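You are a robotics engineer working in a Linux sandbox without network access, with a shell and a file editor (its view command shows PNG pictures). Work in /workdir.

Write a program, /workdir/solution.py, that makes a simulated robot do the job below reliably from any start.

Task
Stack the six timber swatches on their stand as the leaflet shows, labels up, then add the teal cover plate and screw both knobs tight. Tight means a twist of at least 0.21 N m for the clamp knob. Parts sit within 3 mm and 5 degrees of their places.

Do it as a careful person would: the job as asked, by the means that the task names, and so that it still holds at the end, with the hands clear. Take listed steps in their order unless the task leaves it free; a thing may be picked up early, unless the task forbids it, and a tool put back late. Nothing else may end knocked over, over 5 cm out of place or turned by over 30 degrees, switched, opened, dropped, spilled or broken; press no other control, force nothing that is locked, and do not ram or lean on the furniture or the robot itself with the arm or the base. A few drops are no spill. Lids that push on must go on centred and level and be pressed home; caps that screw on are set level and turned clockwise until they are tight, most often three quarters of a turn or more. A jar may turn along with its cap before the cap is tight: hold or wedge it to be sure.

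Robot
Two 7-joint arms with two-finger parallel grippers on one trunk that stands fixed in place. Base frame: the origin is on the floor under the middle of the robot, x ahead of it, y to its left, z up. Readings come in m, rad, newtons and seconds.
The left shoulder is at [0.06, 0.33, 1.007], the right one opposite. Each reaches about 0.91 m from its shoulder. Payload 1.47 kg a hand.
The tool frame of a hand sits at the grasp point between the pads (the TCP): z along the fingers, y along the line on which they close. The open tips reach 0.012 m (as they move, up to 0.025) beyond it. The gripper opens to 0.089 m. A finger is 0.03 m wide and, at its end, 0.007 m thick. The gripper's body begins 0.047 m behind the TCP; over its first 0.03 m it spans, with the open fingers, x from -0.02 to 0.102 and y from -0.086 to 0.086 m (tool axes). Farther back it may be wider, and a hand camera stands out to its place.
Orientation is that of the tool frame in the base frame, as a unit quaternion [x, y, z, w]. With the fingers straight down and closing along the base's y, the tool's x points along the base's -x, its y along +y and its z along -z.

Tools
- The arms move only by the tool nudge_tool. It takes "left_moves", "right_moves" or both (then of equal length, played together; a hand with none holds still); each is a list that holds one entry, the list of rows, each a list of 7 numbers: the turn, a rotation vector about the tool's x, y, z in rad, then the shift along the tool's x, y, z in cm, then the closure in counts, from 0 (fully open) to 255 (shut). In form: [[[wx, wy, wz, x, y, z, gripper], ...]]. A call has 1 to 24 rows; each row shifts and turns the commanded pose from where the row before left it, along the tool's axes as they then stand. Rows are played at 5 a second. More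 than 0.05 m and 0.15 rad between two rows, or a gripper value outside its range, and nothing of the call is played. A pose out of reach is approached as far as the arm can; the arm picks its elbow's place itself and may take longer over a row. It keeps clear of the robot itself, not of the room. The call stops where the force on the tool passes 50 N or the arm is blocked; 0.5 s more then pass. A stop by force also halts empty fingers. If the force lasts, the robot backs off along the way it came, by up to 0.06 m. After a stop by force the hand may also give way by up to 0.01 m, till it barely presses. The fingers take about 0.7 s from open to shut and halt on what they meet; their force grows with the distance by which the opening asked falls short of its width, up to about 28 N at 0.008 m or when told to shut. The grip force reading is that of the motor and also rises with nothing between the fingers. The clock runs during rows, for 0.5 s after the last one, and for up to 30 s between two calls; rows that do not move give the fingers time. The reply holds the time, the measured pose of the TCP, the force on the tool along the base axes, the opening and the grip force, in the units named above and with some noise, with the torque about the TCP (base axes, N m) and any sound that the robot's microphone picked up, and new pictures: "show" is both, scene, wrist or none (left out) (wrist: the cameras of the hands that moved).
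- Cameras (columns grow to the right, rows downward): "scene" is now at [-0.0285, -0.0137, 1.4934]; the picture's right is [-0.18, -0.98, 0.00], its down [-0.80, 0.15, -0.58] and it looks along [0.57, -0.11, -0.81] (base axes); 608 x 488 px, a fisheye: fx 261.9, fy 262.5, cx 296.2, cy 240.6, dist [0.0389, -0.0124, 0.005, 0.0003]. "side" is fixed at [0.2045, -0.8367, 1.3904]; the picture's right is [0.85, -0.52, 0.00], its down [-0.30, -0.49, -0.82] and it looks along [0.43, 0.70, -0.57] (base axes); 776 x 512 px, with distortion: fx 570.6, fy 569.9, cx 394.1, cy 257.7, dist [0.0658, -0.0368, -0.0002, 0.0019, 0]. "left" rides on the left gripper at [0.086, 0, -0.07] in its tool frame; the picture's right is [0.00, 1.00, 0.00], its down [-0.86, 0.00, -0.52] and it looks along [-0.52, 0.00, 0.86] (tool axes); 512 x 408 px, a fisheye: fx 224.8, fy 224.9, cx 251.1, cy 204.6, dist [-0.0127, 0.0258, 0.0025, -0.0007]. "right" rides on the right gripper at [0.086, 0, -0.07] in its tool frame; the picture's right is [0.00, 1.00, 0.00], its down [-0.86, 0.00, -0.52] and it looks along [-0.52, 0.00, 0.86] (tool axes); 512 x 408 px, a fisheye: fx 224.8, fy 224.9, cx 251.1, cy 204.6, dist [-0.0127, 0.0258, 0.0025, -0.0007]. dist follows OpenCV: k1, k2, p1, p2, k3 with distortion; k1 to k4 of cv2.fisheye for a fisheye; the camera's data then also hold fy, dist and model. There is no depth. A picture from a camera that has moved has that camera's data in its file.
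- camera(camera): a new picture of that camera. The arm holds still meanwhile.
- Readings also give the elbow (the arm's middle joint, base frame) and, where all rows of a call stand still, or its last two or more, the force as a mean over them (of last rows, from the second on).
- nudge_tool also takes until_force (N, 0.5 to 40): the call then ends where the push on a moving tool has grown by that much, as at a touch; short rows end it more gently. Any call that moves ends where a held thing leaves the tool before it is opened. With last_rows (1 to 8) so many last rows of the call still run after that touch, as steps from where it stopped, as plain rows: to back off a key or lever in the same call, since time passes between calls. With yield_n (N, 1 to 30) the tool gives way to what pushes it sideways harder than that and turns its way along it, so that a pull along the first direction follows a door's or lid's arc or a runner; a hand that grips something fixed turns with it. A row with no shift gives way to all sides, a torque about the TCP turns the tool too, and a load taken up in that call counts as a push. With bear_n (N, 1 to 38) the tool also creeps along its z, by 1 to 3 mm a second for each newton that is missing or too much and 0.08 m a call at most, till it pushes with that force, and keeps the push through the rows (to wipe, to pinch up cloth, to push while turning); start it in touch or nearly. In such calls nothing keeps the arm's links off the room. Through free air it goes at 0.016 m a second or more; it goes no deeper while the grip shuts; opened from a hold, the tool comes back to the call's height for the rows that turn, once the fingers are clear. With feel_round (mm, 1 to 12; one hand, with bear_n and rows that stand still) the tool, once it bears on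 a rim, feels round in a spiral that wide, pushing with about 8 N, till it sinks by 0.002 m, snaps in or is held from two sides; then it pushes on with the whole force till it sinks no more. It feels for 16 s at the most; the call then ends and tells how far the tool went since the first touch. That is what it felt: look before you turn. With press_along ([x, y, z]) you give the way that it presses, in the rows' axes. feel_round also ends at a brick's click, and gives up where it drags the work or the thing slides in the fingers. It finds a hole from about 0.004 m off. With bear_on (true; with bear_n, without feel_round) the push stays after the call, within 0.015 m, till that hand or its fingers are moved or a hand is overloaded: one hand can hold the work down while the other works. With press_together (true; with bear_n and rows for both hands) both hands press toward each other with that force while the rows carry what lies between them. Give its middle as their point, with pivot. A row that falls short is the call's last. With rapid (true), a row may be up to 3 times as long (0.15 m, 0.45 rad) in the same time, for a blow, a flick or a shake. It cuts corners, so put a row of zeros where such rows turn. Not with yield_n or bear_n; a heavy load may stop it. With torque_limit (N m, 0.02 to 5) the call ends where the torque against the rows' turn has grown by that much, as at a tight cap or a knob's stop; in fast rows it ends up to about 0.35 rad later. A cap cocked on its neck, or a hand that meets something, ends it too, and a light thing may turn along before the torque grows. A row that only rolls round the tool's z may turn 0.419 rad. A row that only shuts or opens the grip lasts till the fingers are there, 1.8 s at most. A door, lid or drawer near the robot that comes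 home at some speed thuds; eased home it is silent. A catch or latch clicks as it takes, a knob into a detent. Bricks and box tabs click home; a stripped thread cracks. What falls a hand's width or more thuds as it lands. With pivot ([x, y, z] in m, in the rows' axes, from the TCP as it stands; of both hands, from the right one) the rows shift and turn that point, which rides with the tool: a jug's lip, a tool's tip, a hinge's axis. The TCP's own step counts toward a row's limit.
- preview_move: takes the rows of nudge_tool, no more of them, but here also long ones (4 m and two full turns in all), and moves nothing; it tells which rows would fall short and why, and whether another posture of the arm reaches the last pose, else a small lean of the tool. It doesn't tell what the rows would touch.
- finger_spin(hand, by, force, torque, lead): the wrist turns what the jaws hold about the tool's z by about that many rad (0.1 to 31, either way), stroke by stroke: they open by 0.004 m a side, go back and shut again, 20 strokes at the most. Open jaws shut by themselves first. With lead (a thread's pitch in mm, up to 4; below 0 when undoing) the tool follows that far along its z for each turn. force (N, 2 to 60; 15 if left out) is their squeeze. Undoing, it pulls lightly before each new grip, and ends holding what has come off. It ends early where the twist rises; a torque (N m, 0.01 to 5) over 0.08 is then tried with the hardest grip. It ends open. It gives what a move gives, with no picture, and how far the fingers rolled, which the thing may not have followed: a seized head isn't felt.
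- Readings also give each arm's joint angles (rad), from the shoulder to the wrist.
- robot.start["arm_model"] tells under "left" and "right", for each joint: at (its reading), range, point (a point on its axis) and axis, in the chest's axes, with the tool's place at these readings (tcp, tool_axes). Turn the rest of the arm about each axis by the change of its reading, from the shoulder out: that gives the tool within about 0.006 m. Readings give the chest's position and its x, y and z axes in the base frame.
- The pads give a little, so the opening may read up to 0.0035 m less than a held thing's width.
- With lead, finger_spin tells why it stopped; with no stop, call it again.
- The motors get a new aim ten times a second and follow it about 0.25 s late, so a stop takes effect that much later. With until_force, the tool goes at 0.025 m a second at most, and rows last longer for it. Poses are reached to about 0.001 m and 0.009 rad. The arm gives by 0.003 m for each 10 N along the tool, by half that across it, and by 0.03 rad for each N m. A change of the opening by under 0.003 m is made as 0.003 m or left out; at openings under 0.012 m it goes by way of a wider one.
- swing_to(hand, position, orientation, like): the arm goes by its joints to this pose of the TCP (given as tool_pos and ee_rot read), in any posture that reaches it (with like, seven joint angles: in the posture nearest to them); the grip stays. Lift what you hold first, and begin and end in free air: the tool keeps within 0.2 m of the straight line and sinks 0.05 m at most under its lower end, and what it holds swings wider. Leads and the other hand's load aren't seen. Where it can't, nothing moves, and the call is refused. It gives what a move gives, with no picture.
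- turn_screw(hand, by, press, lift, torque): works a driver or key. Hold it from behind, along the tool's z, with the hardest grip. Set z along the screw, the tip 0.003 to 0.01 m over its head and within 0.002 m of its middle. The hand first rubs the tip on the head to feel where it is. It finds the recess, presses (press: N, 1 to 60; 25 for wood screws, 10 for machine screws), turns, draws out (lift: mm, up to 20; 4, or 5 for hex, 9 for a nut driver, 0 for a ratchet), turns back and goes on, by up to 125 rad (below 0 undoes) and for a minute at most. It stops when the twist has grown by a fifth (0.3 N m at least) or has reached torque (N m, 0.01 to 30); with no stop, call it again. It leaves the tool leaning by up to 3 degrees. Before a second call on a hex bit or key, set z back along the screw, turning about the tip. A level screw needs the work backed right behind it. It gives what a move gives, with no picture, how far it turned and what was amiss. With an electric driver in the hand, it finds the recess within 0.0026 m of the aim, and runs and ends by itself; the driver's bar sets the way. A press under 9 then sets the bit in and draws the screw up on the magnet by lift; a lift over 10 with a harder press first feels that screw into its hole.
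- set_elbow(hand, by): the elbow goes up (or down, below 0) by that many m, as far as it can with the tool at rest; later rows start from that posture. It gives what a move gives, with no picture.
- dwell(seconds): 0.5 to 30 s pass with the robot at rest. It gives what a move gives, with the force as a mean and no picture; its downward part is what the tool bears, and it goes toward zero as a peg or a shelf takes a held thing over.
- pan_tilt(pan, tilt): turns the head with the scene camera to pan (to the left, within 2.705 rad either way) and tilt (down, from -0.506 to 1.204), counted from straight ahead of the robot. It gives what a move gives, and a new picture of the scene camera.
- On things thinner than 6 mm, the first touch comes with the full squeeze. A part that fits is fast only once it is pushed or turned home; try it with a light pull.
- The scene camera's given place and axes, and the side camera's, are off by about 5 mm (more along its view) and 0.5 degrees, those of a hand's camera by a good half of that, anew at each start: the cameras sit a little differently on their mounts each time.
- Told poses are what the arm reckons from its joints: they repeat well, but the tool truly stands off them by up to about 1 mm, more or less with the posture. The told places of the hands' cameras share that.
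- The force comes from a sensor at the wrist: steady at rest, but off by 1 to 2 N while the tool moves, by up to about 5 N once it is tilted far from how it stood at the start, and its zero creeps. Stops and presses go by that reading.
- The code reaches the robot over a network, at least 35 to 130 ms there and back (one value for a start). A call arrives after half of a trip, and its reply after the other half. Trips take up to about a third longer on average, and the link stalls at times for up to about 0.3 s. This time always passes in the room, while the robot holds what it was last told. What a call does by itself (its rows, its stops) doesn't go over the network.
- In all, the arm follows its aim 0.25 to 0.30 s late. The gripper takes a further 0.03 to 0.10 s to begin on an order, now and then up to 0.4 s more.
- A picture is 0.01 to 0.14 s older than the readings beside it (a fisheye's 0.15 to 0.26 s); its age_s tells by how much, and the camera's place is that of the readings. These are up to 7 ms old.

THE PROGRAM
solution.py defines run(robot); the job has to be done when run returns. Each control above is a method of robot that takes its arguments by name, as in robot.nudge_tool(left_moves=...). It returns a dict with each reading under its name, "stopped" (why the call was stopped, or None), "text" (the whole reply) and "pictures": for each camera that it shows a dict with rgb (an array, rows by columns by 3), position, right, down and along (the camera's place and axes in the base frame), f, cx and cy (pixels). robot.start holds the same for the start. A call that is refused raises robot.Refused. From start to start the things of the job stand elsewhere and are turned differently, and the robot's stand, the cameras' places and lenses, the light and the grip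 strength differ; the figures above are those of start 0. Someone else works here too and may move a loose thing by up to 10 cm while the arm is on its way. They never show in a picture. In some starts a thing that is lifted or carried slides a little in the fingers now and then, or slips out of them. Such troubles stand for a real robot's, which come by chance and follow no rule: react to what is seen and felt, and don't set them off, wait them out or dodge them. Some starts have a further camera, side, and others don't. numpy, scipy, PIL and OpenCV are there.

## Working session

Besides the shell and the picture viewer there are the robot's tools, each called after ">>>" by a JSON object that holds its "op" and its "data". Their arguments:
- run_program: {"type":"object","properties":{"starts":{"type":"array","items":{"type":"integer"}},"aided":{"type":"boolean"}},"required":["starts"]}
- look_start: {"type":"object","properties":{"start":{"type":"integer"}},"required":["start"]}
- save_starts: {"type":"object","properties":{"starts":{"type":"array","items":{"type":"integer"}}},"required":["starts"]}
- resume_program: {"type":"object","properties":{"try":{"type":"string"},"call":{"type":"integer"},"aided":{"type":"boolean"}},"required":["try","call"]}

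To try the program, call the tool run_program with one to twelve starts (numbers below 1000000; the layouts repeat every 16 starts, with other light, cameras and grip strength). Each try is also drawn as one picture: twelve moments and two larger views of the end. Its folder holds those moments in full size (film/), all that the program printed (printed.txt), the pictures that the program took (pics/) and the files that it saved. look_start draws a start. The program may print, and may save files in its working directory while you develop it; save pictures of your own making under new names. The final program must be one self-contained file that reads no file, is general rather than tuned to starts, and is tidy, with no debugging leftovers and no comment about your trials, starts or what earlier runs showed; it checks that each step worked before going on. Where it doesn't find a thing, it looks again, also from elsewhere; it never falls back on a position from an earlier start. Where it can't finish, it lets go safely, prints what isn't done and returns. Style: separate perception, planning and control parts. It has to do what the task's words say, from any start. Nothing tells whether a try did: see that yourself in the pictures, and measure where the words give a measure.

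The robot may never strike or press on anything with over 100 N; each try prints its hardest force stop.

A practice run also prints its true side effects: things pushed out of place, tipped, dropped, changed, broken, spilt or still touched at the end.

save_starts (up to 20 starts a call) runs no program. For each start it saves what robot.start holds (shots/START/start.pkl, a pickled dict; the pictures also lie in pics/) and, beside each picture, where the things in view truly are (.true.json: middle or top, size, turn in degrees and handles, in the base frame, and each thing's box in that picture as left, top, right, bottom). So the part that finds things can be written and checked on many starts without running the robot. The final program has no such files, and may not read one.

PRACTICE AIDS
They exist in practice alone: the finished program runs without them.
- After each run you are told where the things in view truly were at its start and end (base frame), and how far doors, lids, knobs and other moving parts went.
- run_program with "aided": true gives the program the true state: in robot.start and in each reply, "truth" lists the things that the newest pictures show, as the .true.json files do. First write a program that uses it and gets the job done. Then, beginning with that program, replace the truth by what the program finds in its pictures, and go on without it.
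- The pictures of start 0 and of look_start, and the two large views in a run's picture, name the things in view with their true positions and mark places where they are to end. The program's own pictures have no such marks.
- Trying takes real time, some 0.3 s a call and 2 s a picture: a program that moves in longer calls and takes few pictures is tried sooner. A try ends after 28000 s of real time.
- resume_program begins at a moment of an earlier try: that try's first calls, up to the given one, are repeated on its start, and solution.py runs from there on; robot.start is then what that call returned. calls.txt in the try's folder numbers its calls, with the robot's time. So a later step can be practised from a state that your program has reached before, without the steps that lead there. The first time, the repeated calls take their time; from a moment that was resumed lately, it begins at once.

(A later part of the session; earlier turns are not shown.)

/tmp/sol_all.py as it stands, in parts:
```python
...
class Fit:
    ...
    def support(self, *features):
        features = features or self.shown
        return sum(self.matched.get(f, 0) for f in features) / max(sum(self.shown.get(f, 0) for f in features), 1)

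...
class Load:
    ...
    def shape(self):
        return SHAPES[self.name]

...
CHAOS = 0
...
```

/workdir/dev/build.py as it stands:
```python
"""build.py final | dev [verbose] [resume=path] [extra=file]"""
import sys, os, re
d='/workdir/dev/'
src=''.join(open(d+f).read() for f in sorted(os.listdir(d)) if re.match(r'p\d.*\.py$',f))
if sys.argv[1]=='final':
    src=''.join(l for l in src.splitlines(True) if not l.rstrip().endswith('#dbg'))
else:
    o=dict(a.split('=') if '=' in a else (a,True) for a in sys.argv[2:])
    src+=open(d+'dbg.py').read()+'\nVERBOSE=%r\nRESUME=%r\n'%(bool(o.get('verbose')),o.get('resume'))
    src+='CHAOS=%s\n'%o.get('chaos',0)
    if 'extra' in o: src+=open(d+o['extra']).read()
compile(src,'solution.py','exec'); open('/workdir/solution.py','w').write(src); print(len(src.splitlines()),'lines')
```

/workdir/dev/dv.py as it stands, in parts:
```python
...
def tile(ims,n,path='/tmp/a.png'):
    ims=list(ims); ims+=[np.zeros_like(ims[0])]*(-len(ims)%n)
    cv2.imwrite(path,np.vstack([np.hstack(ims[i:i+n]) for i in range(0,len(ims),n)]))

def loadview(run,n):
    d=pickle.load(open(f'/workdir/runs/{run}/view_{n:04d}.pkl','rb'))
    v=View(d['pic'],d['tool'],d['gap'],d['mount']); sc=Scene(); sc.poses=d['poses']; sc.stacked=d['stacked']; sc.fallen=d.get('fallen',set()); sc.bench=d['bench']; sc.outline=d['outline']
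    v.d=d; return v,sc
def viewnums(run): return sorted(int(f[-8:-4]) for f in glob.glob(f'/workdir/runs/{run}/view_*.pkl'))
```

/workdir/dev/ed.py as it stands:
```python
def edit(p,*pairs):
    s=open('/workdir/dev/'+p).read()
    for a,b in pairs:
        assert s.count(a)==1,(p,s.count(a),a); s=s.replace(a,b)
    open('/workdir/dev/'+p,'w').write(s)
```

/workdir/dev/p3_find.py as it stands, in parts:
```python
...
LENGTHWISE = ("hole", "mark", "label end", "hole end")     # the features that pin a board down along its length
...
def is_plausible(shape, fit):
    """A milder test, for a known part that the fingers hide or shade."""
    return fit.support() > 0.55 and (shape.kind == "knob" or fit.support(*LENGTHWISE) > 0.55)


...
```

View /workdir/runs/017_start102/film.png

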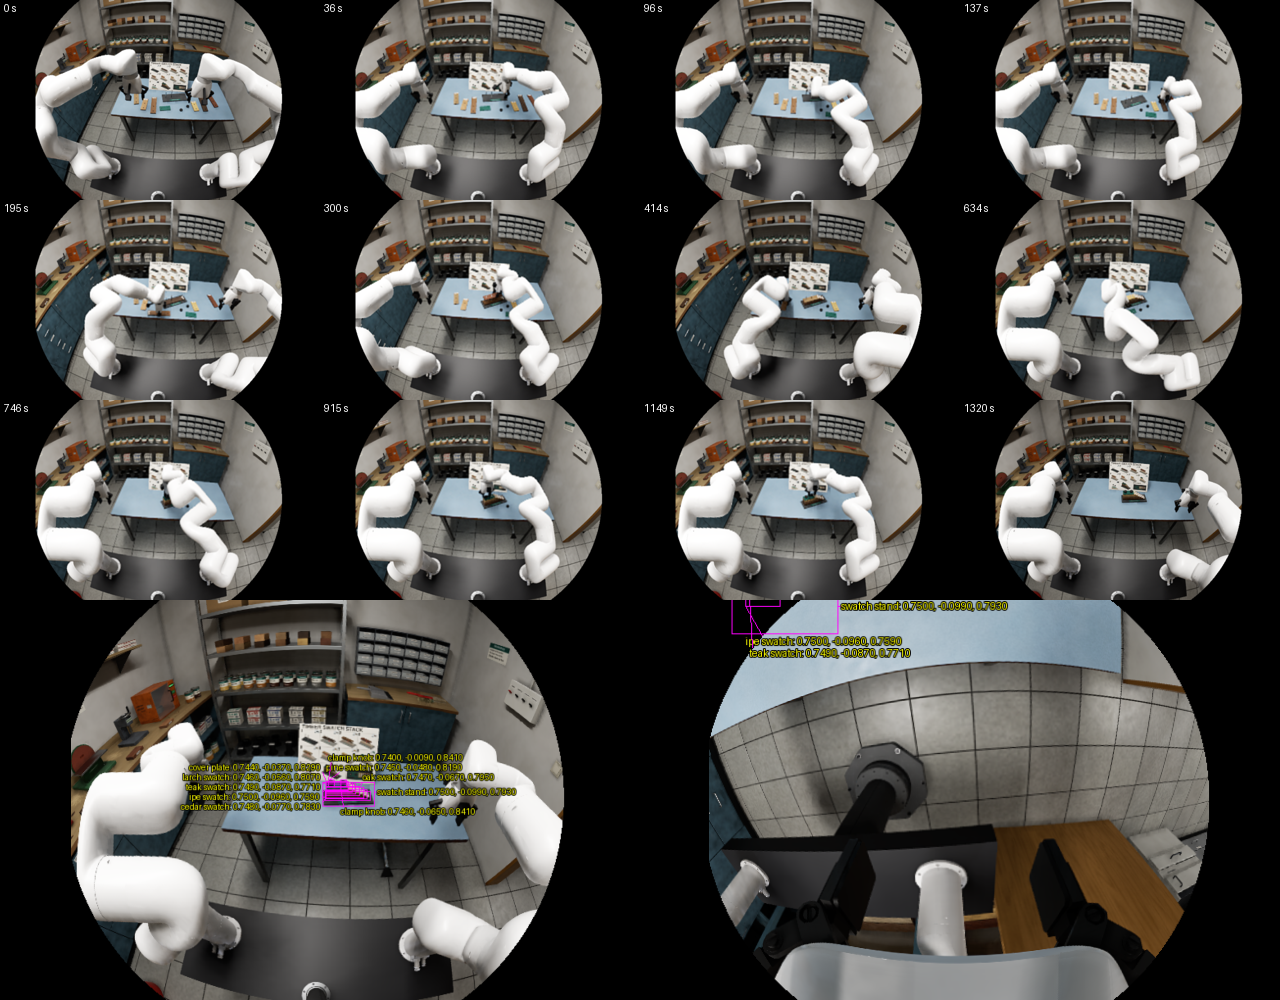

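```bash
cd /workdir/dev; python - <<'EOF'
from ed import edit
edit('p3_find.py',('''    return fit.support() > 0.55 and (shape.kind == "knob" or fit.support(*LENGTHWISE) > 0.55)''','''    return fit.support() > 0.45 if shape.kind == "knob" else min(fit.support(), fit.support(*LENGTHWISE)) > 0.55'''))
EOF
grep -E 'still|held first|held second|>>' ../runs/017_start105/log.txt | grep -E 'knob|>>|teak' | cut -c1-150
cat > /workdir/dev/L <<'EOF'
#!/bin/bash
# L run [from] [to] : condensed log
awk -v a=${2:-0} -v b=${3:-99999} '{n=substr($1,2)+0} n>=a && n<=b' /workdir/runs/$1/log.txt | grep -vE '^\[[0-9]+ [0-9]+\]     ' | grep -E "${P:-SLIPPED|CHAOS|>>|move |forget|unconf|found|BLOCKED|returned|guess|slide|fallen|agreement|on studs}" | cut -c1-${W:-170}
EOF
chmod +x L; python build.py dev chaos=0.22
```

```text
[87 168] still teak d(-6.2 4.8 -0.4|-0 1 -43) 0.29 0.27
[88 169] >> Setback: the fingers missed the teak.
[98 187] still teak d(-0.3 -0.2 -0.0|0 -0 1) 1.00 1.00
[304 507] still first knob d(-0.1 0.1 0.5|0 0 -6) 0.96 1.00
[309 514] held first knob d(-0.7 0.7 0.2|6 6 -0) 0.52 0.38 hole:16/0.38 side:27/0.61
[311 516] >> Setback: the fingers missed the first knob.
[320 528] still first knob d(0.0 -0.2 0.3|0 0 -0) 0.82 1.00
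[324 534] held first knob d(-0.8 0.8 -0.4|5 5 -0) 0.57 0.59 hole:16/0.59 side:24/0.55
[329 540] held first knob d(0.4 -0.4 0.4|-1 -1 -0) 0.87 0.84 hole:16/0.84 side:27/0.88
[331 542] held first knob d(0.5 -0.5 0.9|-11 -11 -0) 0.68 0.53 hole:16/0.53 side:24/0.78
[395 806] >> The first knob took a twist of 0.29 N m.
[401 815] still second knob d(-0.8 -0.1 0.0|0 -0 -18) 1.00 1.00
[406 822] held second knob d(0.4 0.0 1.0|-0 -18 0) 0.79 1.00 hole:16/1.00 side:27/0.66
[411 829] held second knob d(-1.3 0.0 -0.3|0 11 -0) 0.90 0.94 hole:16/0.94 side:27/0.89
[413 831] held second knob d(0.3 0.0 -0.1|-0 -5 -0) 0.86 0.80 hole:16/0.80 side:24/0.90
[472 1092] >> The second knob took a twist of 0.29 N m.
[488 1119] >> The stack is built and both knobs are tight.
2024 lines
```

>>> {"op": "run_program", "data": {"starts": [200,201,202,203], "aided": true}}

```text
start 200: the program ran to its end; ended at 545 s after 284 calls; force stops 0; side effects: none; picture: runs/018_start200/film.png
truly, at the start (base frame, m): swatch stand middle [0.733, -0.104, 0.793], turned -90.0 degrees; ipe swatch middle [0.72, -0.383, 0.746], turned -1.0 degrees; teak swatch middle [0.67, 0.096, 0.746], turned -7.0 degrees; cedar swatch middle [0.633, -0.494, 0.746], turned -3.0 degrees; oak swatch middle [0.783, 0.277, 0.746], turned 8.0 degrees; larch swatch middle [0.729, 0.175, 0.746], turned -2.0 degrees; pine swatch middle [0.644, -0.295, 0.746], turned -1.0 degrees; cover plate middle [0.605, -0.045, 0.744], turned -83.0 degrees; clamp knob middle [0.604, -0.137, 0.748], turned -118.0 degrees; clamp knob middle [0.565, -0.201, 0.748], turned -99.0 degrees
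truly, at the end (base frame, m): swatch stand middle [0.693, -0.121, 0.793], turned -83.0 degrees; ipe swatch middle [0.693, -0.119, 0.759], turned -83.0 degrees; teak swatch middle [0.691, -0.11, 0.771], turned -82.0 degrees; cedar swatch middle [0.637, -0.107, 0.761], turned -83.0 degrees; oak swatch middle [0.783, 0.277, 0.746], turned 8.0 degrees; larch swatch middle [0.729, 0.175, 0.746], turned -2.0 degrees; pine swatch middle [0.644, -0.295, 0.746], turned -1.0 degrees; cover plate middle [0.552, 0.012, 0.744], turned -80.0 degrees; clamp knob middle [0.604, -0.137, 0.749], turned -117.0 degrees; clamp knob middle [0.565, -0.201, 0.748], turned -99.0 degrees
Setback: the cover slipped out of the fingers.
Setback: the fingers missed the cover.
Setback: the ipe slipped out of the fingers.
Setback: the teak slipped out of the fingers.
Setback: the teak slipped out of the fingers.
Setback: the teak slipped out of the fingers.
Setback: the cedar slipped out of the fingers.
Stopping: there is no way to get at the cedar.
Not done: the cedar is not on the stand; the oak is not on the stand; the larch is not on the stand; the pine is not on the stand; the cover is not on the stand; the first knob is not on the stand; the second knob is not on the stand.

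start 201: the program ran to its end; ended at 172 s after 96 calls; force stops 0; side effects: none; picture: runs/018_start201/film.png
truly, at the start (base frame, m): swatch stand middle [0.748, -0.13, 0.793], turned -81.0 degrees; ipe swatch middle [0.723, -0.396, 0.746], turned -5.0 degrees; teak swatch middle [0.67, 0.093, 0.746], turned 8.0 degrees; cedar swatch middle [0.682, -0.508, 0.746], turned 17.0 degrees; oak swatch middle [0.769, 0.288, 0.746], turned 33.0 degrees; larch swatch middle [0.738, 0.18, 0.746], turned 0.0 degrees; pine swatch middle [0.739, -0.311, 0.746], turned -1.0 degrees; cover plate middle [0.59, -0.053, 0.744], turned -88.0 degrees; clamp knob middle [0.59, -0.16, 0.748], turned -112.0 degrees; clamp knob middle [0.622, -0.228, 0.748], turned -77.0 degrees
truly, at the end (base frame, m): swatch stand middle [0.718, -0.143, 0.793], turned -76.0 degrees; ipe swatch middle [0.637, -0.166, 0.746], turned -72.0 degrees; teak swatch middle [0.67, 0.093, 0.746], turned 8.0 degrees; cedar swatch middle [0.682, -0.508, 0.746], turned 17.0 degrees; oak swatch middle [0.769, 0.288, 0.746], turned 33.0 degrees; larch swatch middle [0.738, 0.18, 0.746], turned 0.0 degrees; pine swatch middle [0.739, -0.311, 0.746], turned -1.0 degrees; cover plate middle [0.557, -0.275, 0.744], turned -89.0 degrees; clamp knob middle [0.519, -0.169, 0.748], turned -118.0 degrees; clamp knob middle [0.61, -0.228, 0.748], turned -70.0 degrees
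Setback: the cover slipped out of the fingers.
Setback: the ipe slipped out of the fingers.
Stopping: there is no way to get at the ipe.
Not done: the ipe is not on the stand; the teak is not on the stand; the cedar is not on the stand; the oak is not on the stand; the larch is not on the stand; the pine is not on the stand; the cover is not on the stand; the first knob is not on the stand; the second knob is not on the stand.

start 202: the program crashed; ended at 1871 s after 1102 calls; force stops 1, the hardest at 52 N; side effects: none; picture: runs/018_start202/film.png
truly, at the start (base frame, m): swatch stand middle [0.735, -0.116, 0.793], turned -93.0 degrees; ipe swatch middle [0.675, -0.4, 0.746], turned -6.0 degrees; teak swatch middle [0.696, 0.076, 0.746], turned 4.0 degrees; cedar swatch middle [0.816, -0.518, 0.746], turned -16.0 degrees; oak swatch middle [0.698, 0.282, 0.746], turned -30.0 degrees; larch swatch middle [0.688, 0.158, 0.746], turned -2.0 degrees; pine swatch middle [0.641, -0.307, 0.746], turned 5.0 degrees; cover plate middle [0.59, -0.065, 0.744], turned -103.0 degrees; clamp knob middle [0.644, -0.153, 0.748], turned -103.0 degrees; clamp knob middle [0.571, -0.216, 0.748], turned -75.0 degrees
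truly, at the end (base frame, m): swatch stand middle [0.693, -0.127, 0.793], turned -85.0 degrees; ipe swatch middle [0.692, -0.125, 0.759], turned -85.0 degrees; teak swatch middle [0.691, -0.115, 0.771], turned -85.0 degrees; cedar swatch middle [0.691, -0.106, 0.783], turned -85.0 degrees; oak swatch middle [0.69, -0.095, 0.795], turned -85.0 degrees; larch swatch middle [0.689, -0.085, 0.807], turned -84.0 degrees; pine swatch middle [0.689, -0.075, 0.819], turned -85.0 degrees; cover plate middle [0.687, -0.066, 0.829], turned -85.0 degrees; clamp knob middle [0.685, -0.037, 0.849], turned 164.0 degrees; clamp knob middle [0.55, -0.246, 0.748], turned -1.0 degrees; swatch stack leaflet middle [0.969, -0.159, 0.873], turned -91.0 degrees
Setback: the fingers missed the cover.
Setback: the ipe slipped out of the fingers.
Setback: the fingers missed the teak.
Setback: the fingers missed the teak.
Setback: the fingers missed the teak.
Setback: the teak is not where it was.
Setback: the teak slipped out of the fingers.
Setback: the teak slipped out of the fingers.
Setback: the teak slipped out of the fingers.
Setback: the teak slipped out of the fingers.
Setback: the cedar slipped out of the fingers.
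Setback: the cedar slipped out of the fingers.
Setback: the right hand was stopped on its way.
Setback: the fingers missed the cedar.
Setback: the fingers missed the cedar.
Setback: the fingers missed the cedar.
Setback: the fingers missed the cedar.
Setback: the fingers missed the cedar.
Setback: the fingers missed the cedar.
Setback: the fingers missed the cedar.
Setback: the fingers missed the cedar.
Setback: the fingers missed the cedar.
Setback: the fingers missed the cedar.
Setback: the fingers missed the cedar.
Setback: the fingers missed the cedar.
Setback: the cedar slipped out of the fingers.
Traceback (most recent call last):
  File "solution.py", line 1943, in run
    job.work()
    ~~~~~~~~^^
  File "solution.py", line 1452, in work
    self.next_step()
    ~~~~~~~~~~~~~~^^
  File "solution.py", line 1479, in next_step
    self.stack()
    ~~~~~~~~~~^^
  File "solution.py", line 1796, in stack
    self.start_knob()
    ~~~~~~~~~~~~~~~^^
  File "solution.py", line 1861, in start_knob
    note("felt", self.foot_height() * 1000, arm.reading.get("the right tool went since the first touch"), arm.reading["stopped"][:90]) #dbg
                                                                                                          ~~~~~~~~~~~~~~~~~~~~~~^^^^^
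TypeError: 'NoneType' object is not subscriptable

start 203: the program crashed; ended at 2217 s after 998 calls; force stops 1, the hardest at 62 N; side effects: none; picture: runs/018_start203/film.png
truly, at the start (base frame, m): swatch stand middle [0.787, -0.127, 0.793], turned -88.0 degrees; ipe swatch middle [0.745, -0.395, 0.746], turned 1.0 degrees; teak swatch middle [0.722, 0.065, 0.746], turned 2.0 degrees; cedar swatch middle [0.709, -0.488, 0.746], turned 4.0 degrees; oak swatch middle [0.752, 0.282, 0.746], turned 19.0 degrees; larch swatch middle [0.666, 0.175, 0.746], turned 6.0 degrees; pine swatch middle [0.725, -0.315, 0.746], turned 3.0 degrees; cover plate middle [0.677, -0.062, 0.744], turned -84.0 degrees; clamp knob middle [0.603, -0.156, 0.748], turned -91.0 degrees; clamp knob middle [0.652, -0.231, 0.748], turned -62.0 degrees
truly, at the end (base frame, m): swatch stand middle [0.708, -0.12, 0.793], turned -70.0 degrees; ipe swatch middle [0.571, -0.141, 0.746], turned -92.0 degrees; teak swatch middle [0.722, 0.065, 0.746], turned 2.0 degrees; cedar swatch middle [0.709, -0.488, 0.746], turned 4.0 degrees; oak swatch middle [0.752, 0.282, 0.746], turned 19.0 degrees; larch swatch middle [0.666, 0.175, 0.746], turned 6.0 degrees; pine swatch middle [0.725, -0.315, 0.746], turned 4.0 degrees; cover plate middle [0.595, -0.325, 0.744], turned -106.0 degrees; clamp knob middle [0.023, -0.987, 0.014], turned -105.0 degrees; clamp knob middle [0.611, -0.216, 0.748], turned -152.0 degrees
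f.search(looks) or any(self.search(closer) for closer in suspected()):
                             ~~~^^^^^^^^^^^^^^^^^^^^^^^^^^^^^^^^^^^^^^^^^^^^^^^
  File "solution.py", line 1552, in <genexpr>
    if self.search(looks) or any(self.search(closer) for closer in suspected()):
                                 ~~~~~~~~~~~^^^^^^^^
  File "solution.py", line 1561, in search
    if scene.find_missing(views[-1:]):
       ~~~~~~~~~~~~~~~~~~^^^^^^^^^^^^
  File "solution.py", line 848, in find_missing
    plan, missing = BenchPlan(views, self.bench + 0.011), self.missing()
                    ~~~~~~~~~^^^^^^^^^^^^^^^^^^^^^^^^^^^
  File "solution.py", line 526, in __init__
    looks.append(materials(sample(cv2.GaussianBlur(view.rgb, (0, 0), 0.8), view.project(self.cells)), seen))
                 ~~~~~~~~~^^^^^^^^^^^^^^^^^^^^^^^^^^^^^^^^^^^^^^^^^^^^^^^^^^^^^^^^^^^^^^^^^^^^^^^^^^^^^^^^^
  File "solution.py", line 505, in materials
    bright = seen & (blue > np.percentile(blue[seen], 50))
                            ~~~~~~~~~~~~~^^^^^^^^^^^^^^^^
    return _quantile_unchecked(
        a, q, axis, out, overwrite_input, method, keepdims, weights)
    return _ureduce(a,
                    func=_quantile_ureduce_func,
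    ...<5 lines>...
                    overwrite_input=overwrite_input,
                    method=method)
    r = func(a, **kwargs)
    result = _quantile(arr,
                       quantiles=q,
    ...<2 lines>...
                       out=out,
                       weights=wgt)
    slices_having_nans = np.isnan(arr[-1, ...])
                                  ~~~^^^^^^^^^
IndexError: index -1 is out of bounds for axis 0 with size 0
```

```bash
cd /workdir/dev; echo == 200; ./L 018_start200 20 | tail -42; echo == 201; ./L 018_start201 20 | tail -12; python - <<'EOF'
from dv import *
ims=[]
for run in ('018_start200','018_start201'):
    for n in viewnums(run)[-2:]:
        v,sc=loadview(run,n); ims.append(v.rgb[...,::-1].astype(np.uint8))
tile(ims,2)
EOF
```

```text
== 200
[44 99] >> Setback: the fingers missed the cover.
[48 106] found cover [0.5533 0.0113 0.7471] T(1.3 -0.7 -0.0)
[84 169] CHAOS ipe [ 0.6933 -0.1205  0.8012] studs
[87 172] SLIPPED ipe 0.0 [ 0.6936 -0.121   0.821 ] -82.8676
[88 173] >> Setback: the ipe slipped out of the fingers.
[96 192] on studs? ipe d(0.9 0.7 0.5|-7 19 -6) hole:96/0.61 holeE:30/0.50 mark:33/1.00 side:220/0.71
[96 192] guess ipe [ 0.7063 -0.1723  0.8582] 84.8275 3
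[96 192] fallen fit ipe d(1.1 1.6 -16.5|3048 4 -73) hole:32/0.54 side:285/0.23
[102 212] on studs? ipe d(0.5 0.1 -0.4|-24 1 -1) hole:80/0.66 holeE:20/0.40 mark:33/1.00 side:208/0.66
[102 212] guess ipe [ 0.6968 -0.1367  0.8592] 84.6246 3
[102 212] fallen fit ipe d(1.5 2.7 -6.0|3107 0 78) side:321/0.15
[109 233] on studs? ipe d(-1.3 0.1 0.2|-35 -1 -1) hole:96/0.88 holeE:30/0.97 mark:33/1.00 side:132/0.71
[109 233] move teak left lean 0.0 x 0.0 to [0.595 0.125 0.751] -66.6408 tilt 0.0 hand 0.0
[140 280] CHAOS teak [0.5967 0.1239 0.782 ] 
[143 283] SLIPPED teak 0.0 [0.5964 0.1236 0.802 ] -66.9993
[144 285] >> Setback: the teak slipped out of the fingers.
[149 296] found teak [0.6011 0.1269 0.7521] T(0.1 -0.1 0.2)
[163 320] CHAOS teak [0.6004 0.0912 0.8011] 
[166 324] SLIPPED teak 0.0 [0.6006 0.0906 0.8216] -70.7161
[167 325] >> Setback: the teak slipped out of the fingers.
[175 344] on studs? teak d(-2.6 -1.5 5.9|-308 -138 -40) hole:64/0.48 holeE:6/0.08 mark:11/0.48 side:80/0.52
[175 344] guess teak [0.6043 0.0872 0.7548] 149.5778 3
[175 344] fallen fit teak d(7.0 -1.2 -4.6|13 3003 810) hole:96/1.00 holeE:30/1.00 mark:33/0.97 side:160/0.99
[175 344] found fallen teak [0.5988 0.0928 0.758 ] 3.6822 T(-0.1 0.5 71.0)
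[175 344] move teak left lean 20.0007 x -0.005 to [0.595 0.125 0.755] -71.1231 tilt 0.0 hand 16.322
[179 362] fallen fit teak d(0.1 -0.3 0.6|14 8 -2) hole:32/1.00 holeE:10/1.00 mark:11/0.91 side:80/1.00
[196 389] found teak [0.5954 0.1257 0.7513] T(0.4 -0.3 0.1)
[210 413] CHAOS teak [0.5964 0.125  0.7822] 
[213 417] SLIPPED teak 0.0 [0.5963 0.1247 0.8023] -71.196
[214 418] >> Setback: the teak slipped out of the fingers.
[218 428] found teak [0.597  0.1258 0.7513] T(0.0 -0.2 -0.0)
[241 466] BLOCKED teak 79.6422 (0, 0)
[246 473] BLOCKED teak 80.0189 [0.0008 0.    ]
[272 515] CHAOS cedar [ 0.636  -0.1066  0.8698] 
[275 518] SLIPPED cedar 0.0 [ 0.6365 -0.1071  0.8906] -82.7057
[276 519] >> Setback: the cedar slipped out of the fingers.
[283 535] on studs? cedar d(-0.8 -0.3 -0.3|17 -240 -2) hole:48/0.61 mark:33/0.29 side:146/0.37
[283 535] guess cedar [ 0.6433 -0.102   0.7729] 157.8459 3
[283 535] fallen fit cedar d(-4.8 1.0 19.8|-97 -475 -3097) hole:96/1.00 holeE:30/0.99 labelE:30/0.71 side:162/0.97
[283 535] found fallen cedar [ 0.6377 -0.1086  0.7545] 175.5736 T(1.1 -1.6 83.0)
[283 535] >> Stopping: there is no way to get at the cedar.
[284 545] >> Not done: the cedar is not on the stand; the oak is not on the stand; the larch is not on the stand; the pine is not on the stand; the cover is not on the st
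== 201
[33 76] CHAOS cover [ 0.586  -0.0886  0.7891] 
[36 79] SLIPPED cover 0.0 [ 0.5856 -0.0889  0.8093] 91.7834
[37 80] >> Setback: the cover slipped out of the fingers.
[41 85] found cover [ 0.5906 -0.0882  0.7489] T(0.6 -0.2 0.3)
[41 85] move cover right lean 0.0013 x 0.0 to [ 0.5575 -0.275   0.7482] 91.324 tilt 0.0 hand 0.0
[88 159] CHAOS ipe [ 0.6211 -0.1654  0.827 ] 
[91 162] SLIPPED ipe 0.0 [ 0.6204 -0.1653  0.8471] -76.102
[92 163] >> Setback: the ipe slipped out of the fingers.
[95 168] found ipe [ 0.637  -0.1664  0.7523] T(-0.0 -0.4 -0.1)
[95 168] >> Stopping: there is no way to get at the ipe.
[96 172] >> Not done: the ipe is not on the stand; the teak is not on the stand; the cedar is not on the stand; the oak is not on the stand; the larch is not on the stand
```

View /tmp/a.png

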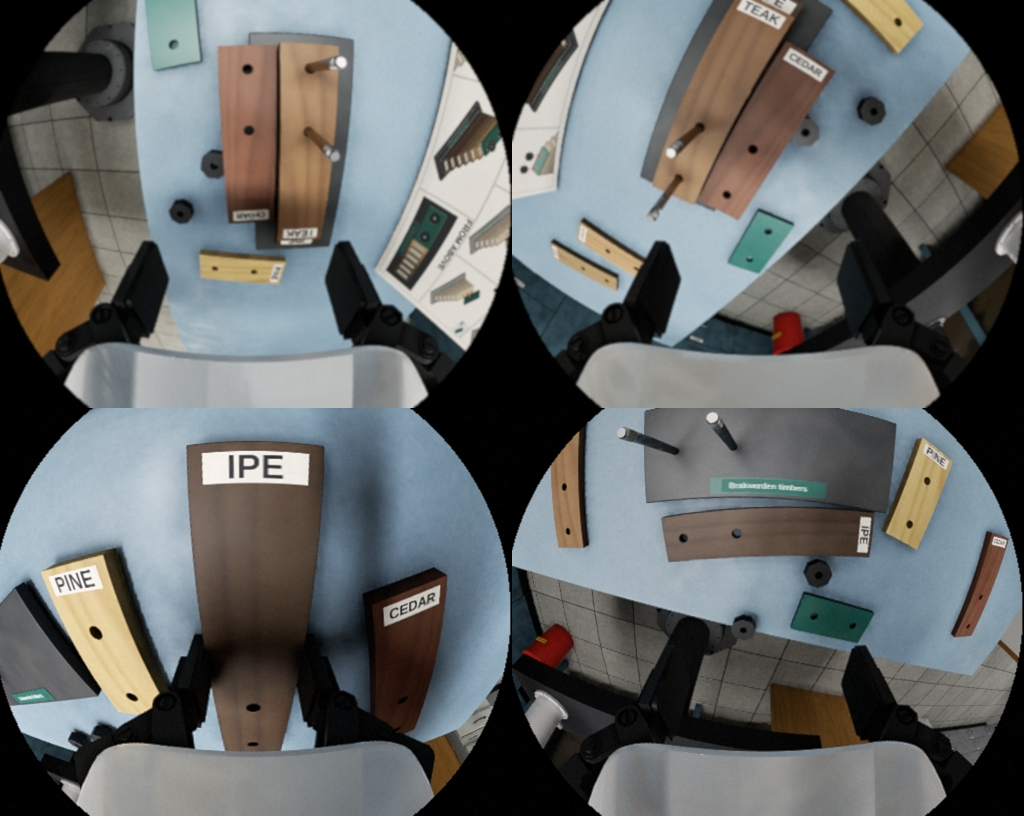

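```bash
cd /workdir/dev; echo == 202; P='SLIPPED|CHAOS|>>|move |forget|unconf|found|BLOCKED|slide|gripped|still' W=150 ./L 018_start202 100 330 | head -60;  P='SLIPPED|CHAOS|>>|move |forget|unconf|found|BLOCKED|slide|gripped|still' W=150 ./L 018_start202 420 640 | head -70
```

```text
== 202
[102 200] SLIPPED ipe 0.0 [ 0.6927 -0.124   0.8056] -84.8942
[103 201] >> Setback: the ipe slipped out of the fingers.
[117 236] move teak left lean 0.0 x 0.0 to [0.57   0.075  0.7519] 94.6254 tilt 0.0 hand 0.0
[123 247] still teak d(-0.2 0.1 -0.3|0 -0 0) 0.97 1.00
[128 254] gripped teak 0.05 [0.0, -0.4, -0.2] d(-0.2 0.2 0.4|4 6 -0)
[144 276] still teak d(-0.0 -0.4 -0.0|-0 -0 -0) 0.94 1.00
[146 278] >> Setback: the fingers missed the teak.
[150 284] found teak [0.5699 0.0744 0.7523] T(-0.1 -0.6 -0.5)
[155 290] still teak d(0.1 -0.3 0.1|-0 -0 0) 1.00 1.00
[157 292] >> Setback: the fingers missed the teak.
[161 297] found teak [0.5702 0.0745 0.7523] T(-0.8 -0.5 -0.4)
[161 297] move teak right lean 0.0067 x 0.0 to [0.57   0.075  0.7519] 94.5538 tilt 0.0 hand 0.0
[166 304] still teak d(0.4 -0.1 0.3|-0 -0 -3) 0.99 1.00
[172 318] gripped teak 0.0196 [-0.6, 0.8, 5.8] d(-5.1 -2.1 -3.5|3 6 93)
[174 321] >> Setback: the fingers missed the teak.
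[178 326] found teak [0.6001 0.0875 0.7528] T(0.1 -0.5 0.5)
[178 326] slide teak right [0.6001 0.0875 0.7774] [-0.0141  0.0141  0.    ]
[191 347] found teak [0.5921 0.0946 0.7519] T(-0.9 -0.4 -0.2)
[196 359] unconfirmed teak hole:32/0.29 holeE:10/0.60 labelE:10/0.50 mark:11/0.55 side:72/0.11
[196 359] found teak [0.6143 0.0964 0.753 ] T(0.3 0.4 -0.5)
[196 359] >> Setback: the teak is not where it was.
[196 359] move teak right lean 0.023 x 0.0 to [0.57   0.075  0.7519] 94.5424 tilt 0.0 hand 0.0
[202 368] still teak d(-0.0 -0.9 -0.7|-0 -0 1) 0.99 1.00
[206 374] gripped teak 0.05 [0.0, -0.1, 0.2] d(-0.1 -0.5 1.0|4 1 1)
[219 388] forget larch hole:32/0.18 holeE:20/0.00 mark:11/0.00 side:56/0.88
[219 388] found larch [0.7062 0.161  0.7515] T(1.2 0.0 -0.4)
[221 391] still teak d(0.3 -0.2 0.3|0 0 0) 0.99 0.98
[224 396] gripped teak 0.05 [0.5, 0.2, 0.8] d(-0.4 -0.4 0.2|1 1 -0)
[231 409] CHAOS teak [ 0.6696 -0.1182  0.8703] 
[234 412] SLIPPED teak 0.0 [ 0.6693 -0.1178  0.8901] -84.8098
[235 413] >> Setback: the teak slipped out of the fingers.
[242 429] found fallen teak [ 0.5751 -0.114   0.7484] 179.3751 T(0.1 0.0 62.0)
[242 429] move teak right lean 20.008 x -0.0321 to [0.5702 0.0556 0.8379] 88.1373 tilt 70.0 hand 90.2358
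[252 452] gripped teak 0.05 [0.1, 0.1, 0.7] d(-0.0 -0.1 0.8|-4 -1 -2)
[273 503] forget second knob hole:16/0.02 side:33/0.00
[273 503] found second knob [ 0.5309 -0.2305  0.7566] T(-0.1 -1.5 -18.8)
[279 523] found fallen teak [ 0.5671 -0.0045  0.757 ] 2.6249 T(-0.0 0.2 -88.0)
[279 523] move teak right lean 0.9186 x -0.0008 to [0.57   0.05   0.7525] 87.8947 tilt 0.0 hand 2.459
[287 540] gripped teak 0.05 [0.1, -0.1, 0.8] d(-0.0 0.6 0.0|2 3 2)
[289 542] CHAOS teak [0.5674 0.0071 0.7875] 
[292 546] SLIPPED teak 0.0 [0.5676 0.0062 0.8066] 87.9166
[293 547] >> Setback: the teak slipped out of the fingers.
[301 564] found fallen teak [0.5636 0.006  0.7568] 2.3544 T(-0.4 -0.3 -88.0)
[301 564] move teak right lean 0.3959 x -0.0007 to [0.5575 0.05   0.7525] 88.2425 tilt 0.0 hand 2.3209
[310 583] gripped teak 0.05 [-0.2, -0.3, 0.7] d(0.1 -0.5 0.3|-0 4 0)
[312 585] CHAOS teak [0.5602 0.0283 0.7864] 
[315 588] SLIPPED teak 0.0 [0.5606 0.028  0.8069] 88.0634
[316 589] >> Setback: the teak slipped out of the fingers.
[320 596] found teak [0.5595 0.0285 0.7521] T(-0.5 -0.5 0.4)
[325 603] still teak d(0.5 -0.0 0.3|0 0 0) 0.94 0.89
[328 608] gripped teak 0.05 [0.3, -0.1, 0.8] d(-0.3 -0.1 -0.4|-2 -5 -2)
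[421 743] found cedar [ 0.7084 -0.5135  0.7519] T(-0.6 0.5 0.4)
[426 750] still cedar d(0.1 -0.1 0.6|0 -0 0) 0.98 1.00
[429 755] gripped cedar 0.05 [0.0, -0.3, 1.0] d(-0.1 0.2 0.2|-0 -2 2)
[434 766] CHAOS cedar [ 0.5952 -0.1265  0.7917] 
[437 769] SLIPPED cedar 0.0 [ 0.5961 -0.1257  0.8122] -83.0292
[438 771] >> Setback: the cedar slipped out of the fingers.
[446 787] found fallen cedar [ 0.6004 -0.1247  0.7511] 178.1704 T(-0.5 0.2 -82.0)
[446 787] move cedar right lean 20.0189 x 0.0076 to [0.5719 0.0679 0.8321] -75.5639 tilt 71.5891 hand 90.3914
[455 806] gripped cedar 0.05 [0.4, -0.3, 0.4] d(-0.2 -0.0 0.0|4 -1 3)
[461 819] >> Setback: the right hand was stopped on its way.
[477 842] found fallen cedar [ 0.5336 -0.008   0.7451] 173.2612 T(-0.1 0.1 -87.0)
[477 842] move cedar right lean 21.0341 x 0.0075 to [0.5578 0.0431 0.8285] -92.8525 tilt 70.0 hand 88.9193
[491 863] gripped cedar 0.0 [0.3, -0.1, 0.4] d(-74.7 -15.7 -63.7|-415 82 -2833)
[493 865] >> Setback: the fingers missed the cedar.
[500 878] found fallen cedar [ 0.534  -0.0083  0.7454] 172.8388 T(0.3 -0.2 -87.0)
[500 878] move cedar right lean 21.1748 x 0.0075 to [0.5578 0.0431 0.8285] -92.7426 tilt 70.0 hand 89.0798
[511 897] gripped cedar 0.0 [-0.1, 0.0, 0.2] d(-14.6 -9.7 -41.9|-375 126 -1779)
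[513 899] >> Setback: the fingers missed the cedar.
[521 912] found fallen cedar [ 0.534  -0.0082  0.7451] 173.0798 T(0.3 -0.1 -87.0)
[521 912] move cedar right lean 21.0933 x 0.0086 to [0.5578 0.0431 0.8285] -92.7145 tilt 70.0 hand 88.9772
[532 931] gripped cedar 0.0 [0.2, 0.0, 0.7] d(-20.1 -9.7 -46.7|-379 128 -1799)
[534 934] >> Setback: the fingers missed the cedar.
[542 946] found fallen cedar [ 0.5339 -0.0084  0.7449] 173.1449 T(0.2 -0.3 -87.0)
[542 946] slide cedar right [ 0.5332 -0.0083  0.7815] [0.02   0.0346 0.    ]
[559 975] found fallen cedar [ 0.5369 -0.0023  0.7455] 172.9148 T(0.2 -0.2 -88.0)
[559 975] move cedar right lean 21.1442 x 0.0075 to [0.5577 0.0431 0.8285] -92.3678 tilt 70.0 hand 88.9428
[573 996] gripped cedar 0.0 [-0.2, 0.2, 0.4] d(-18.2 1.6 -28.6|-517 -46 -2648)
[575 999] >> Setback: the fingers missed the cedar.
[583 1012] found fallen cedar [ 0.5369 -0.0023  0.7453] 172.7686 T(0.1 -0.2 -88.0)
[583 1012] move cedar right lean 21.1933 x 0.0086 to [0.5577 0.0431 0.8285] -92.3178 tilt 70.0 hand 88.98
[594 1031] gripped cedar 0.0 [-0.3, 0.2, 0.2] d(-21.3 -7.7 -56.0|-378 129 -1817)
[596 1033] >> Setback: the fingers missed the cedar.
[603 1043] found fallen cedar [ 0.5369 -0.0022  0.7455] 172.7599 T(0.1 -0.1 -88.0)
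[603 1043] move cedar right lean 21.1972 x 0.0075 to [0.5577 0.0431 0.8285] -92.3236 tilt 70.0 hand 89.0018
[617 1064] gripped cedar 0.0 [-0.2, 0.4, 0.8] d(-6.4 0.9 -21.5|-570 -172 -2948)
[619 1066] >> Setback: the fingers missed the cedar.
[627 1081] found fallen cedar [ 0.5369 -0.0024  0.7457] 172.8707 T(0.2 -0.3 -88.0)
[627 1081] slide cedar right [ 0.5362 -0.0023  0.7822] [0.015 0.026 0.   ]
```

```bash
cd /workdir/dev; echo == 203; P='SLIPPED|CHAOS|>>|move |forget|unconf|found|BLOCKED|slide|gripped|guess|SOUND' W=150 ./L 018_start203 20 | head -70; grep -E 'force' ../runs/018_start20[23]/log.txt | grep -vE 'until_force' | cut -c1-260
```

```text
== 203
[23 64] found ipe [ 0.7459 -0.3952  0.751 ] T(0.9 -0.2 0.2)
[23 64] move cover right lean 0.0 x 0.0 to [ 0.5575 -0.2375  0.7477] 96.4595 tilt 0.0 hand 0.0
[33 88] gripped cover 0.0501 [-0.1, -0.2, 0.1] d(0.2 0.1 0.4|-0 -0 1)
[35 90] SLIPPED cover 0.0267 [ 0.6774 -0.063   0.7784] 96.1615
[36 91] >> Setback: the cover slipped out of the fingers.
[40 97] found cover [ 0.6797 -0.0632  0.748 ] T(-0.3 -0.2 0.1)
[40 97] move second knob right lean 0.0 x 0.0 to [ 0.62   -0.2375  0.7564] 5.965 tilt 0.0 hand 0.0
[48 111] gripped second knob 0.0288 [-0.6, -0.3, 2.5] d(0.6 -0.0 0.4|4 -2 -5)
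[57 121] move cover right lean 0.0006 x 0.0 to [ 0.5575 -0.3     0.7477] 93.1208 tilt 0.0 hand 0.0
[69 146] gripped cover 0.0501 [0.0, -0.5, 0.1] d(0.1 -0.2 -0.5|0 -3 5)
[73 151] CHAOS cover [ 0.6422 -0.1353  0.7883] 
[76 154] SLIPPED cover 0.0 [ 0.6424 -0.1354  0.8083] 92.431
[77 155] >> Setback: the cover slipped out of the fingers.
[81 161] found cover [ 0.648  -0.1373  0.7482] T(-0.0 -0.3 0.0)
[81 161] move cover right lean 0.0012 x 0.025 to [ 0.595  -0.325   0.7477] 84.0225 tilt 0.0 hand 0.0
[89 182] gripped cover 0.0501 [-0.2, -0.3, 0.3] d(-0.4 -0.3 -0.4|1 -7 0)
[93 188] CHAOS cover [ 0.6128 -0.258   0.788 ] 
[96 191] SLIPPED cover 0.0 [ 0.6132 -0.2584  0.8084] 83.8381
[97 192] >> Setback: the cover slipped out of the fingers.
[105 208] guess cover [ 0.6077 -0.2828  0.7559] 9.1667 3
[105 208] found fallen cover [ 0.6077 -0.2829  0.758 ] 11.5651 T(-0.1 -0.1 -75.0)
[105 208] move cover right lean 10.0002 x 0.0005 to [ 0.595  -0.325   0.7501] 74.6166 tilt 0.0 hand 1.5649
[114 225] gripped cover 0.0501 [0.1, -0.5, 0.0] d(0.5 -0.2 0.4|1 3 5)
[125 241] found cover [ 0.5958 -0.3252  0.7483] T(0.8 -0.2 0.7)
[136 263] unconfirmed stand holeE:20/0.50 labelE:20/0.50 mark:28/0.40 side:100/0.18 stud:28/0.00
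[136 263] found stand [ 0.7239 -0.1248  0.7532] T(-0.1 -0.8 -0.1)
[158 300] gripped ipe 0.0501 [-0.2, 0.3, 0.0] d(0.4 -0.3 0.2|-6 -5 2)
[162 306] CHAOS ipe [ 0.6873 -0.2892  0.7914] 
[165 310] SLIPPED ipe 0.0 [ 0.6873 -0.2894  0.8115] -30.1286
[166 310] >> Setback: the ipe slipped out of the fingers.
[174 326] guess ipe [ 0.6919 -0.3016  0.7451] 171.091 3
[174 326] found fallen ipe [ 0.7    -0.3049  0.7635] 2.0857 T(-0.0 -0.1 21.0)
[174 326] move ipe right lean 2.0836 x 0.0 to [ 0.745  -0.4     0.7517] -5.8321 tilt 0.0 hand 0.0923
[182 344] gripped ipe 0.0501 [0.1, 0.0, -0.3] d(-0.3 -0.0 -0.1|1 -4 0)
[193 359] found ipe [ 0.7452 -0.3999  0.7511] T(0.2 0.1 0.2)
[201 370] gripped ipe 0.0501 [0.6, -0.2, -0.2] d(-0.5 0.2 0.4|0 0 -1)
[206 378] CHAOS ipe [ 0.6135 -0.1537  0.8728] 
[207 379] SOUND thud, thud
[208 380] SOUND thud
[209 382] SLIPPED ipe 0.0 [ 0.6135 -0.1534  0.8935] -70.7829
[210 382] >> Setback: the ipe slipped out of the fingers.
[217 398] guess ipe [ 0.6458 -0.1312  0.7519] 150.6712 3
[217 398] found fallen ipe [ 0.645  -0.1351  0.7484] 163.132 T(0.4 -0.7 68.0)
[217 398] move ipe right lean 16.8501 x 0.0502 to [ 0.6509 -0.6013  0.8451] -102.1486 tilt 90.1388 hand 89.2043
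[224 413] >> Setback: the fingers missed the ipe.
[232 429] guess ipe [ 0.6462 -0.132   0.7484] 159.6936 3
[232 429] found fallen ipe [ 0.6451 -0.1347  0.7484] 163.1642 T(0.4 -0.2 68.0)
[232 429] move ipe right lean 19.4815 x -0.0454 to [ 0.6509 -0.5997  0.8537] -116.5936 tilt 79.0569 hand 90.4688
[241 448] gripped ipe 0.0501 [0.3, 0.0, -0.5] d(0.1 0.4 -0.1|-0 6 -3)
[242 449] CHAOS ipe [ 0.6447 -0.1343  0.7682] 
[245 452] SLIPPED ipe 0.0 [ 0.645  -0.1339  0.788 ] -68.3716
[246 453] >> Setback: the ipe slipped out of the fingers.
[254 470] guess ipe [ 0.6367 -0.1342  0.7602] 19.2858 3
[254 470] found fallen ipe [ 0.6392 -0.1374  0.747 ] 164.3241 T(0.7 0.1 71.0)
[254 470] move ipe right lean 18.5253 x -0.0541 to [0.5571 0.0809 0.8501] 93.7339 tilt 80.0 hand 90.196
[262 491] gripped ipe 0.0501 [0.3, 0.3, -0.3] d(0.6 0.3 0.5|2 -5 1)
[273 514] found ipe [ 0.5634 -0.0072  0.7518] T(0.4 -0.2 -0.1)
[277 523] forget first knob hole:16/0.58 side:23/0.10
[277 523] found first knob [ 0.6152 -0.2032  0.7565] T(0.2 -1.2 11.2)
[282 530] gripped ipe 0.0501 [0.5, 0.3, -0.5] d(-0.4 -0.3 -0.1|3 -3 5)
[289 543] CHAOS ipe [ 0.7071 -0.1209  0.8704] 
[292 546] SLIPPED ipe 0.0 [ 0.707  -0.1216  0.8902] -71.0351
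[293 548] >> Setback: the ipe slipped out of the fingers.
[300 564] guess ipe [ 0.7059 -0.113   0.8276] 154.3318 3
[300 564] found fallen ipe [ 0.7059 -0.1213  0.8418] 16.3719 T(0.7 0.2 72.0)
[300 564] move ipe right lean 14.9672 x -0.0006 to [ 0.5575 -0.0625  0.7522] -87.3686 tilt 0.0 hand 2.0248
[308 586] gripped ipe 0.0501 [0.5, 0.3, -0.3] d(-0.2 -0.3 0.4|2 0 3)
[319 602] found ipe [ 0.5575 -0.0622  0.7519] T(0.5 -0.2 -0.2)
[327 615] gripped ipe 0.0501 [-0.8, 0.6, 1.1] d(0.7 -0.1 0.5|-3 -1 0)
[331 620] SLIPPED ipe 0.0075 [ 0.6131 -0.154   0.7913] -71.195
../runs/018_start203/log.txt:[863 1864]     r [ 0.56 -0.42  0.96] d(-39.0 -246.6 159.3|986 -76 298) F [0.0, -0.7, 1.3] [0.06, 0.07, 0.12] g 0.0852  stopped in row 7 (right hand): the force on the tool passed its limit at 62 N (the readings are from after the
```

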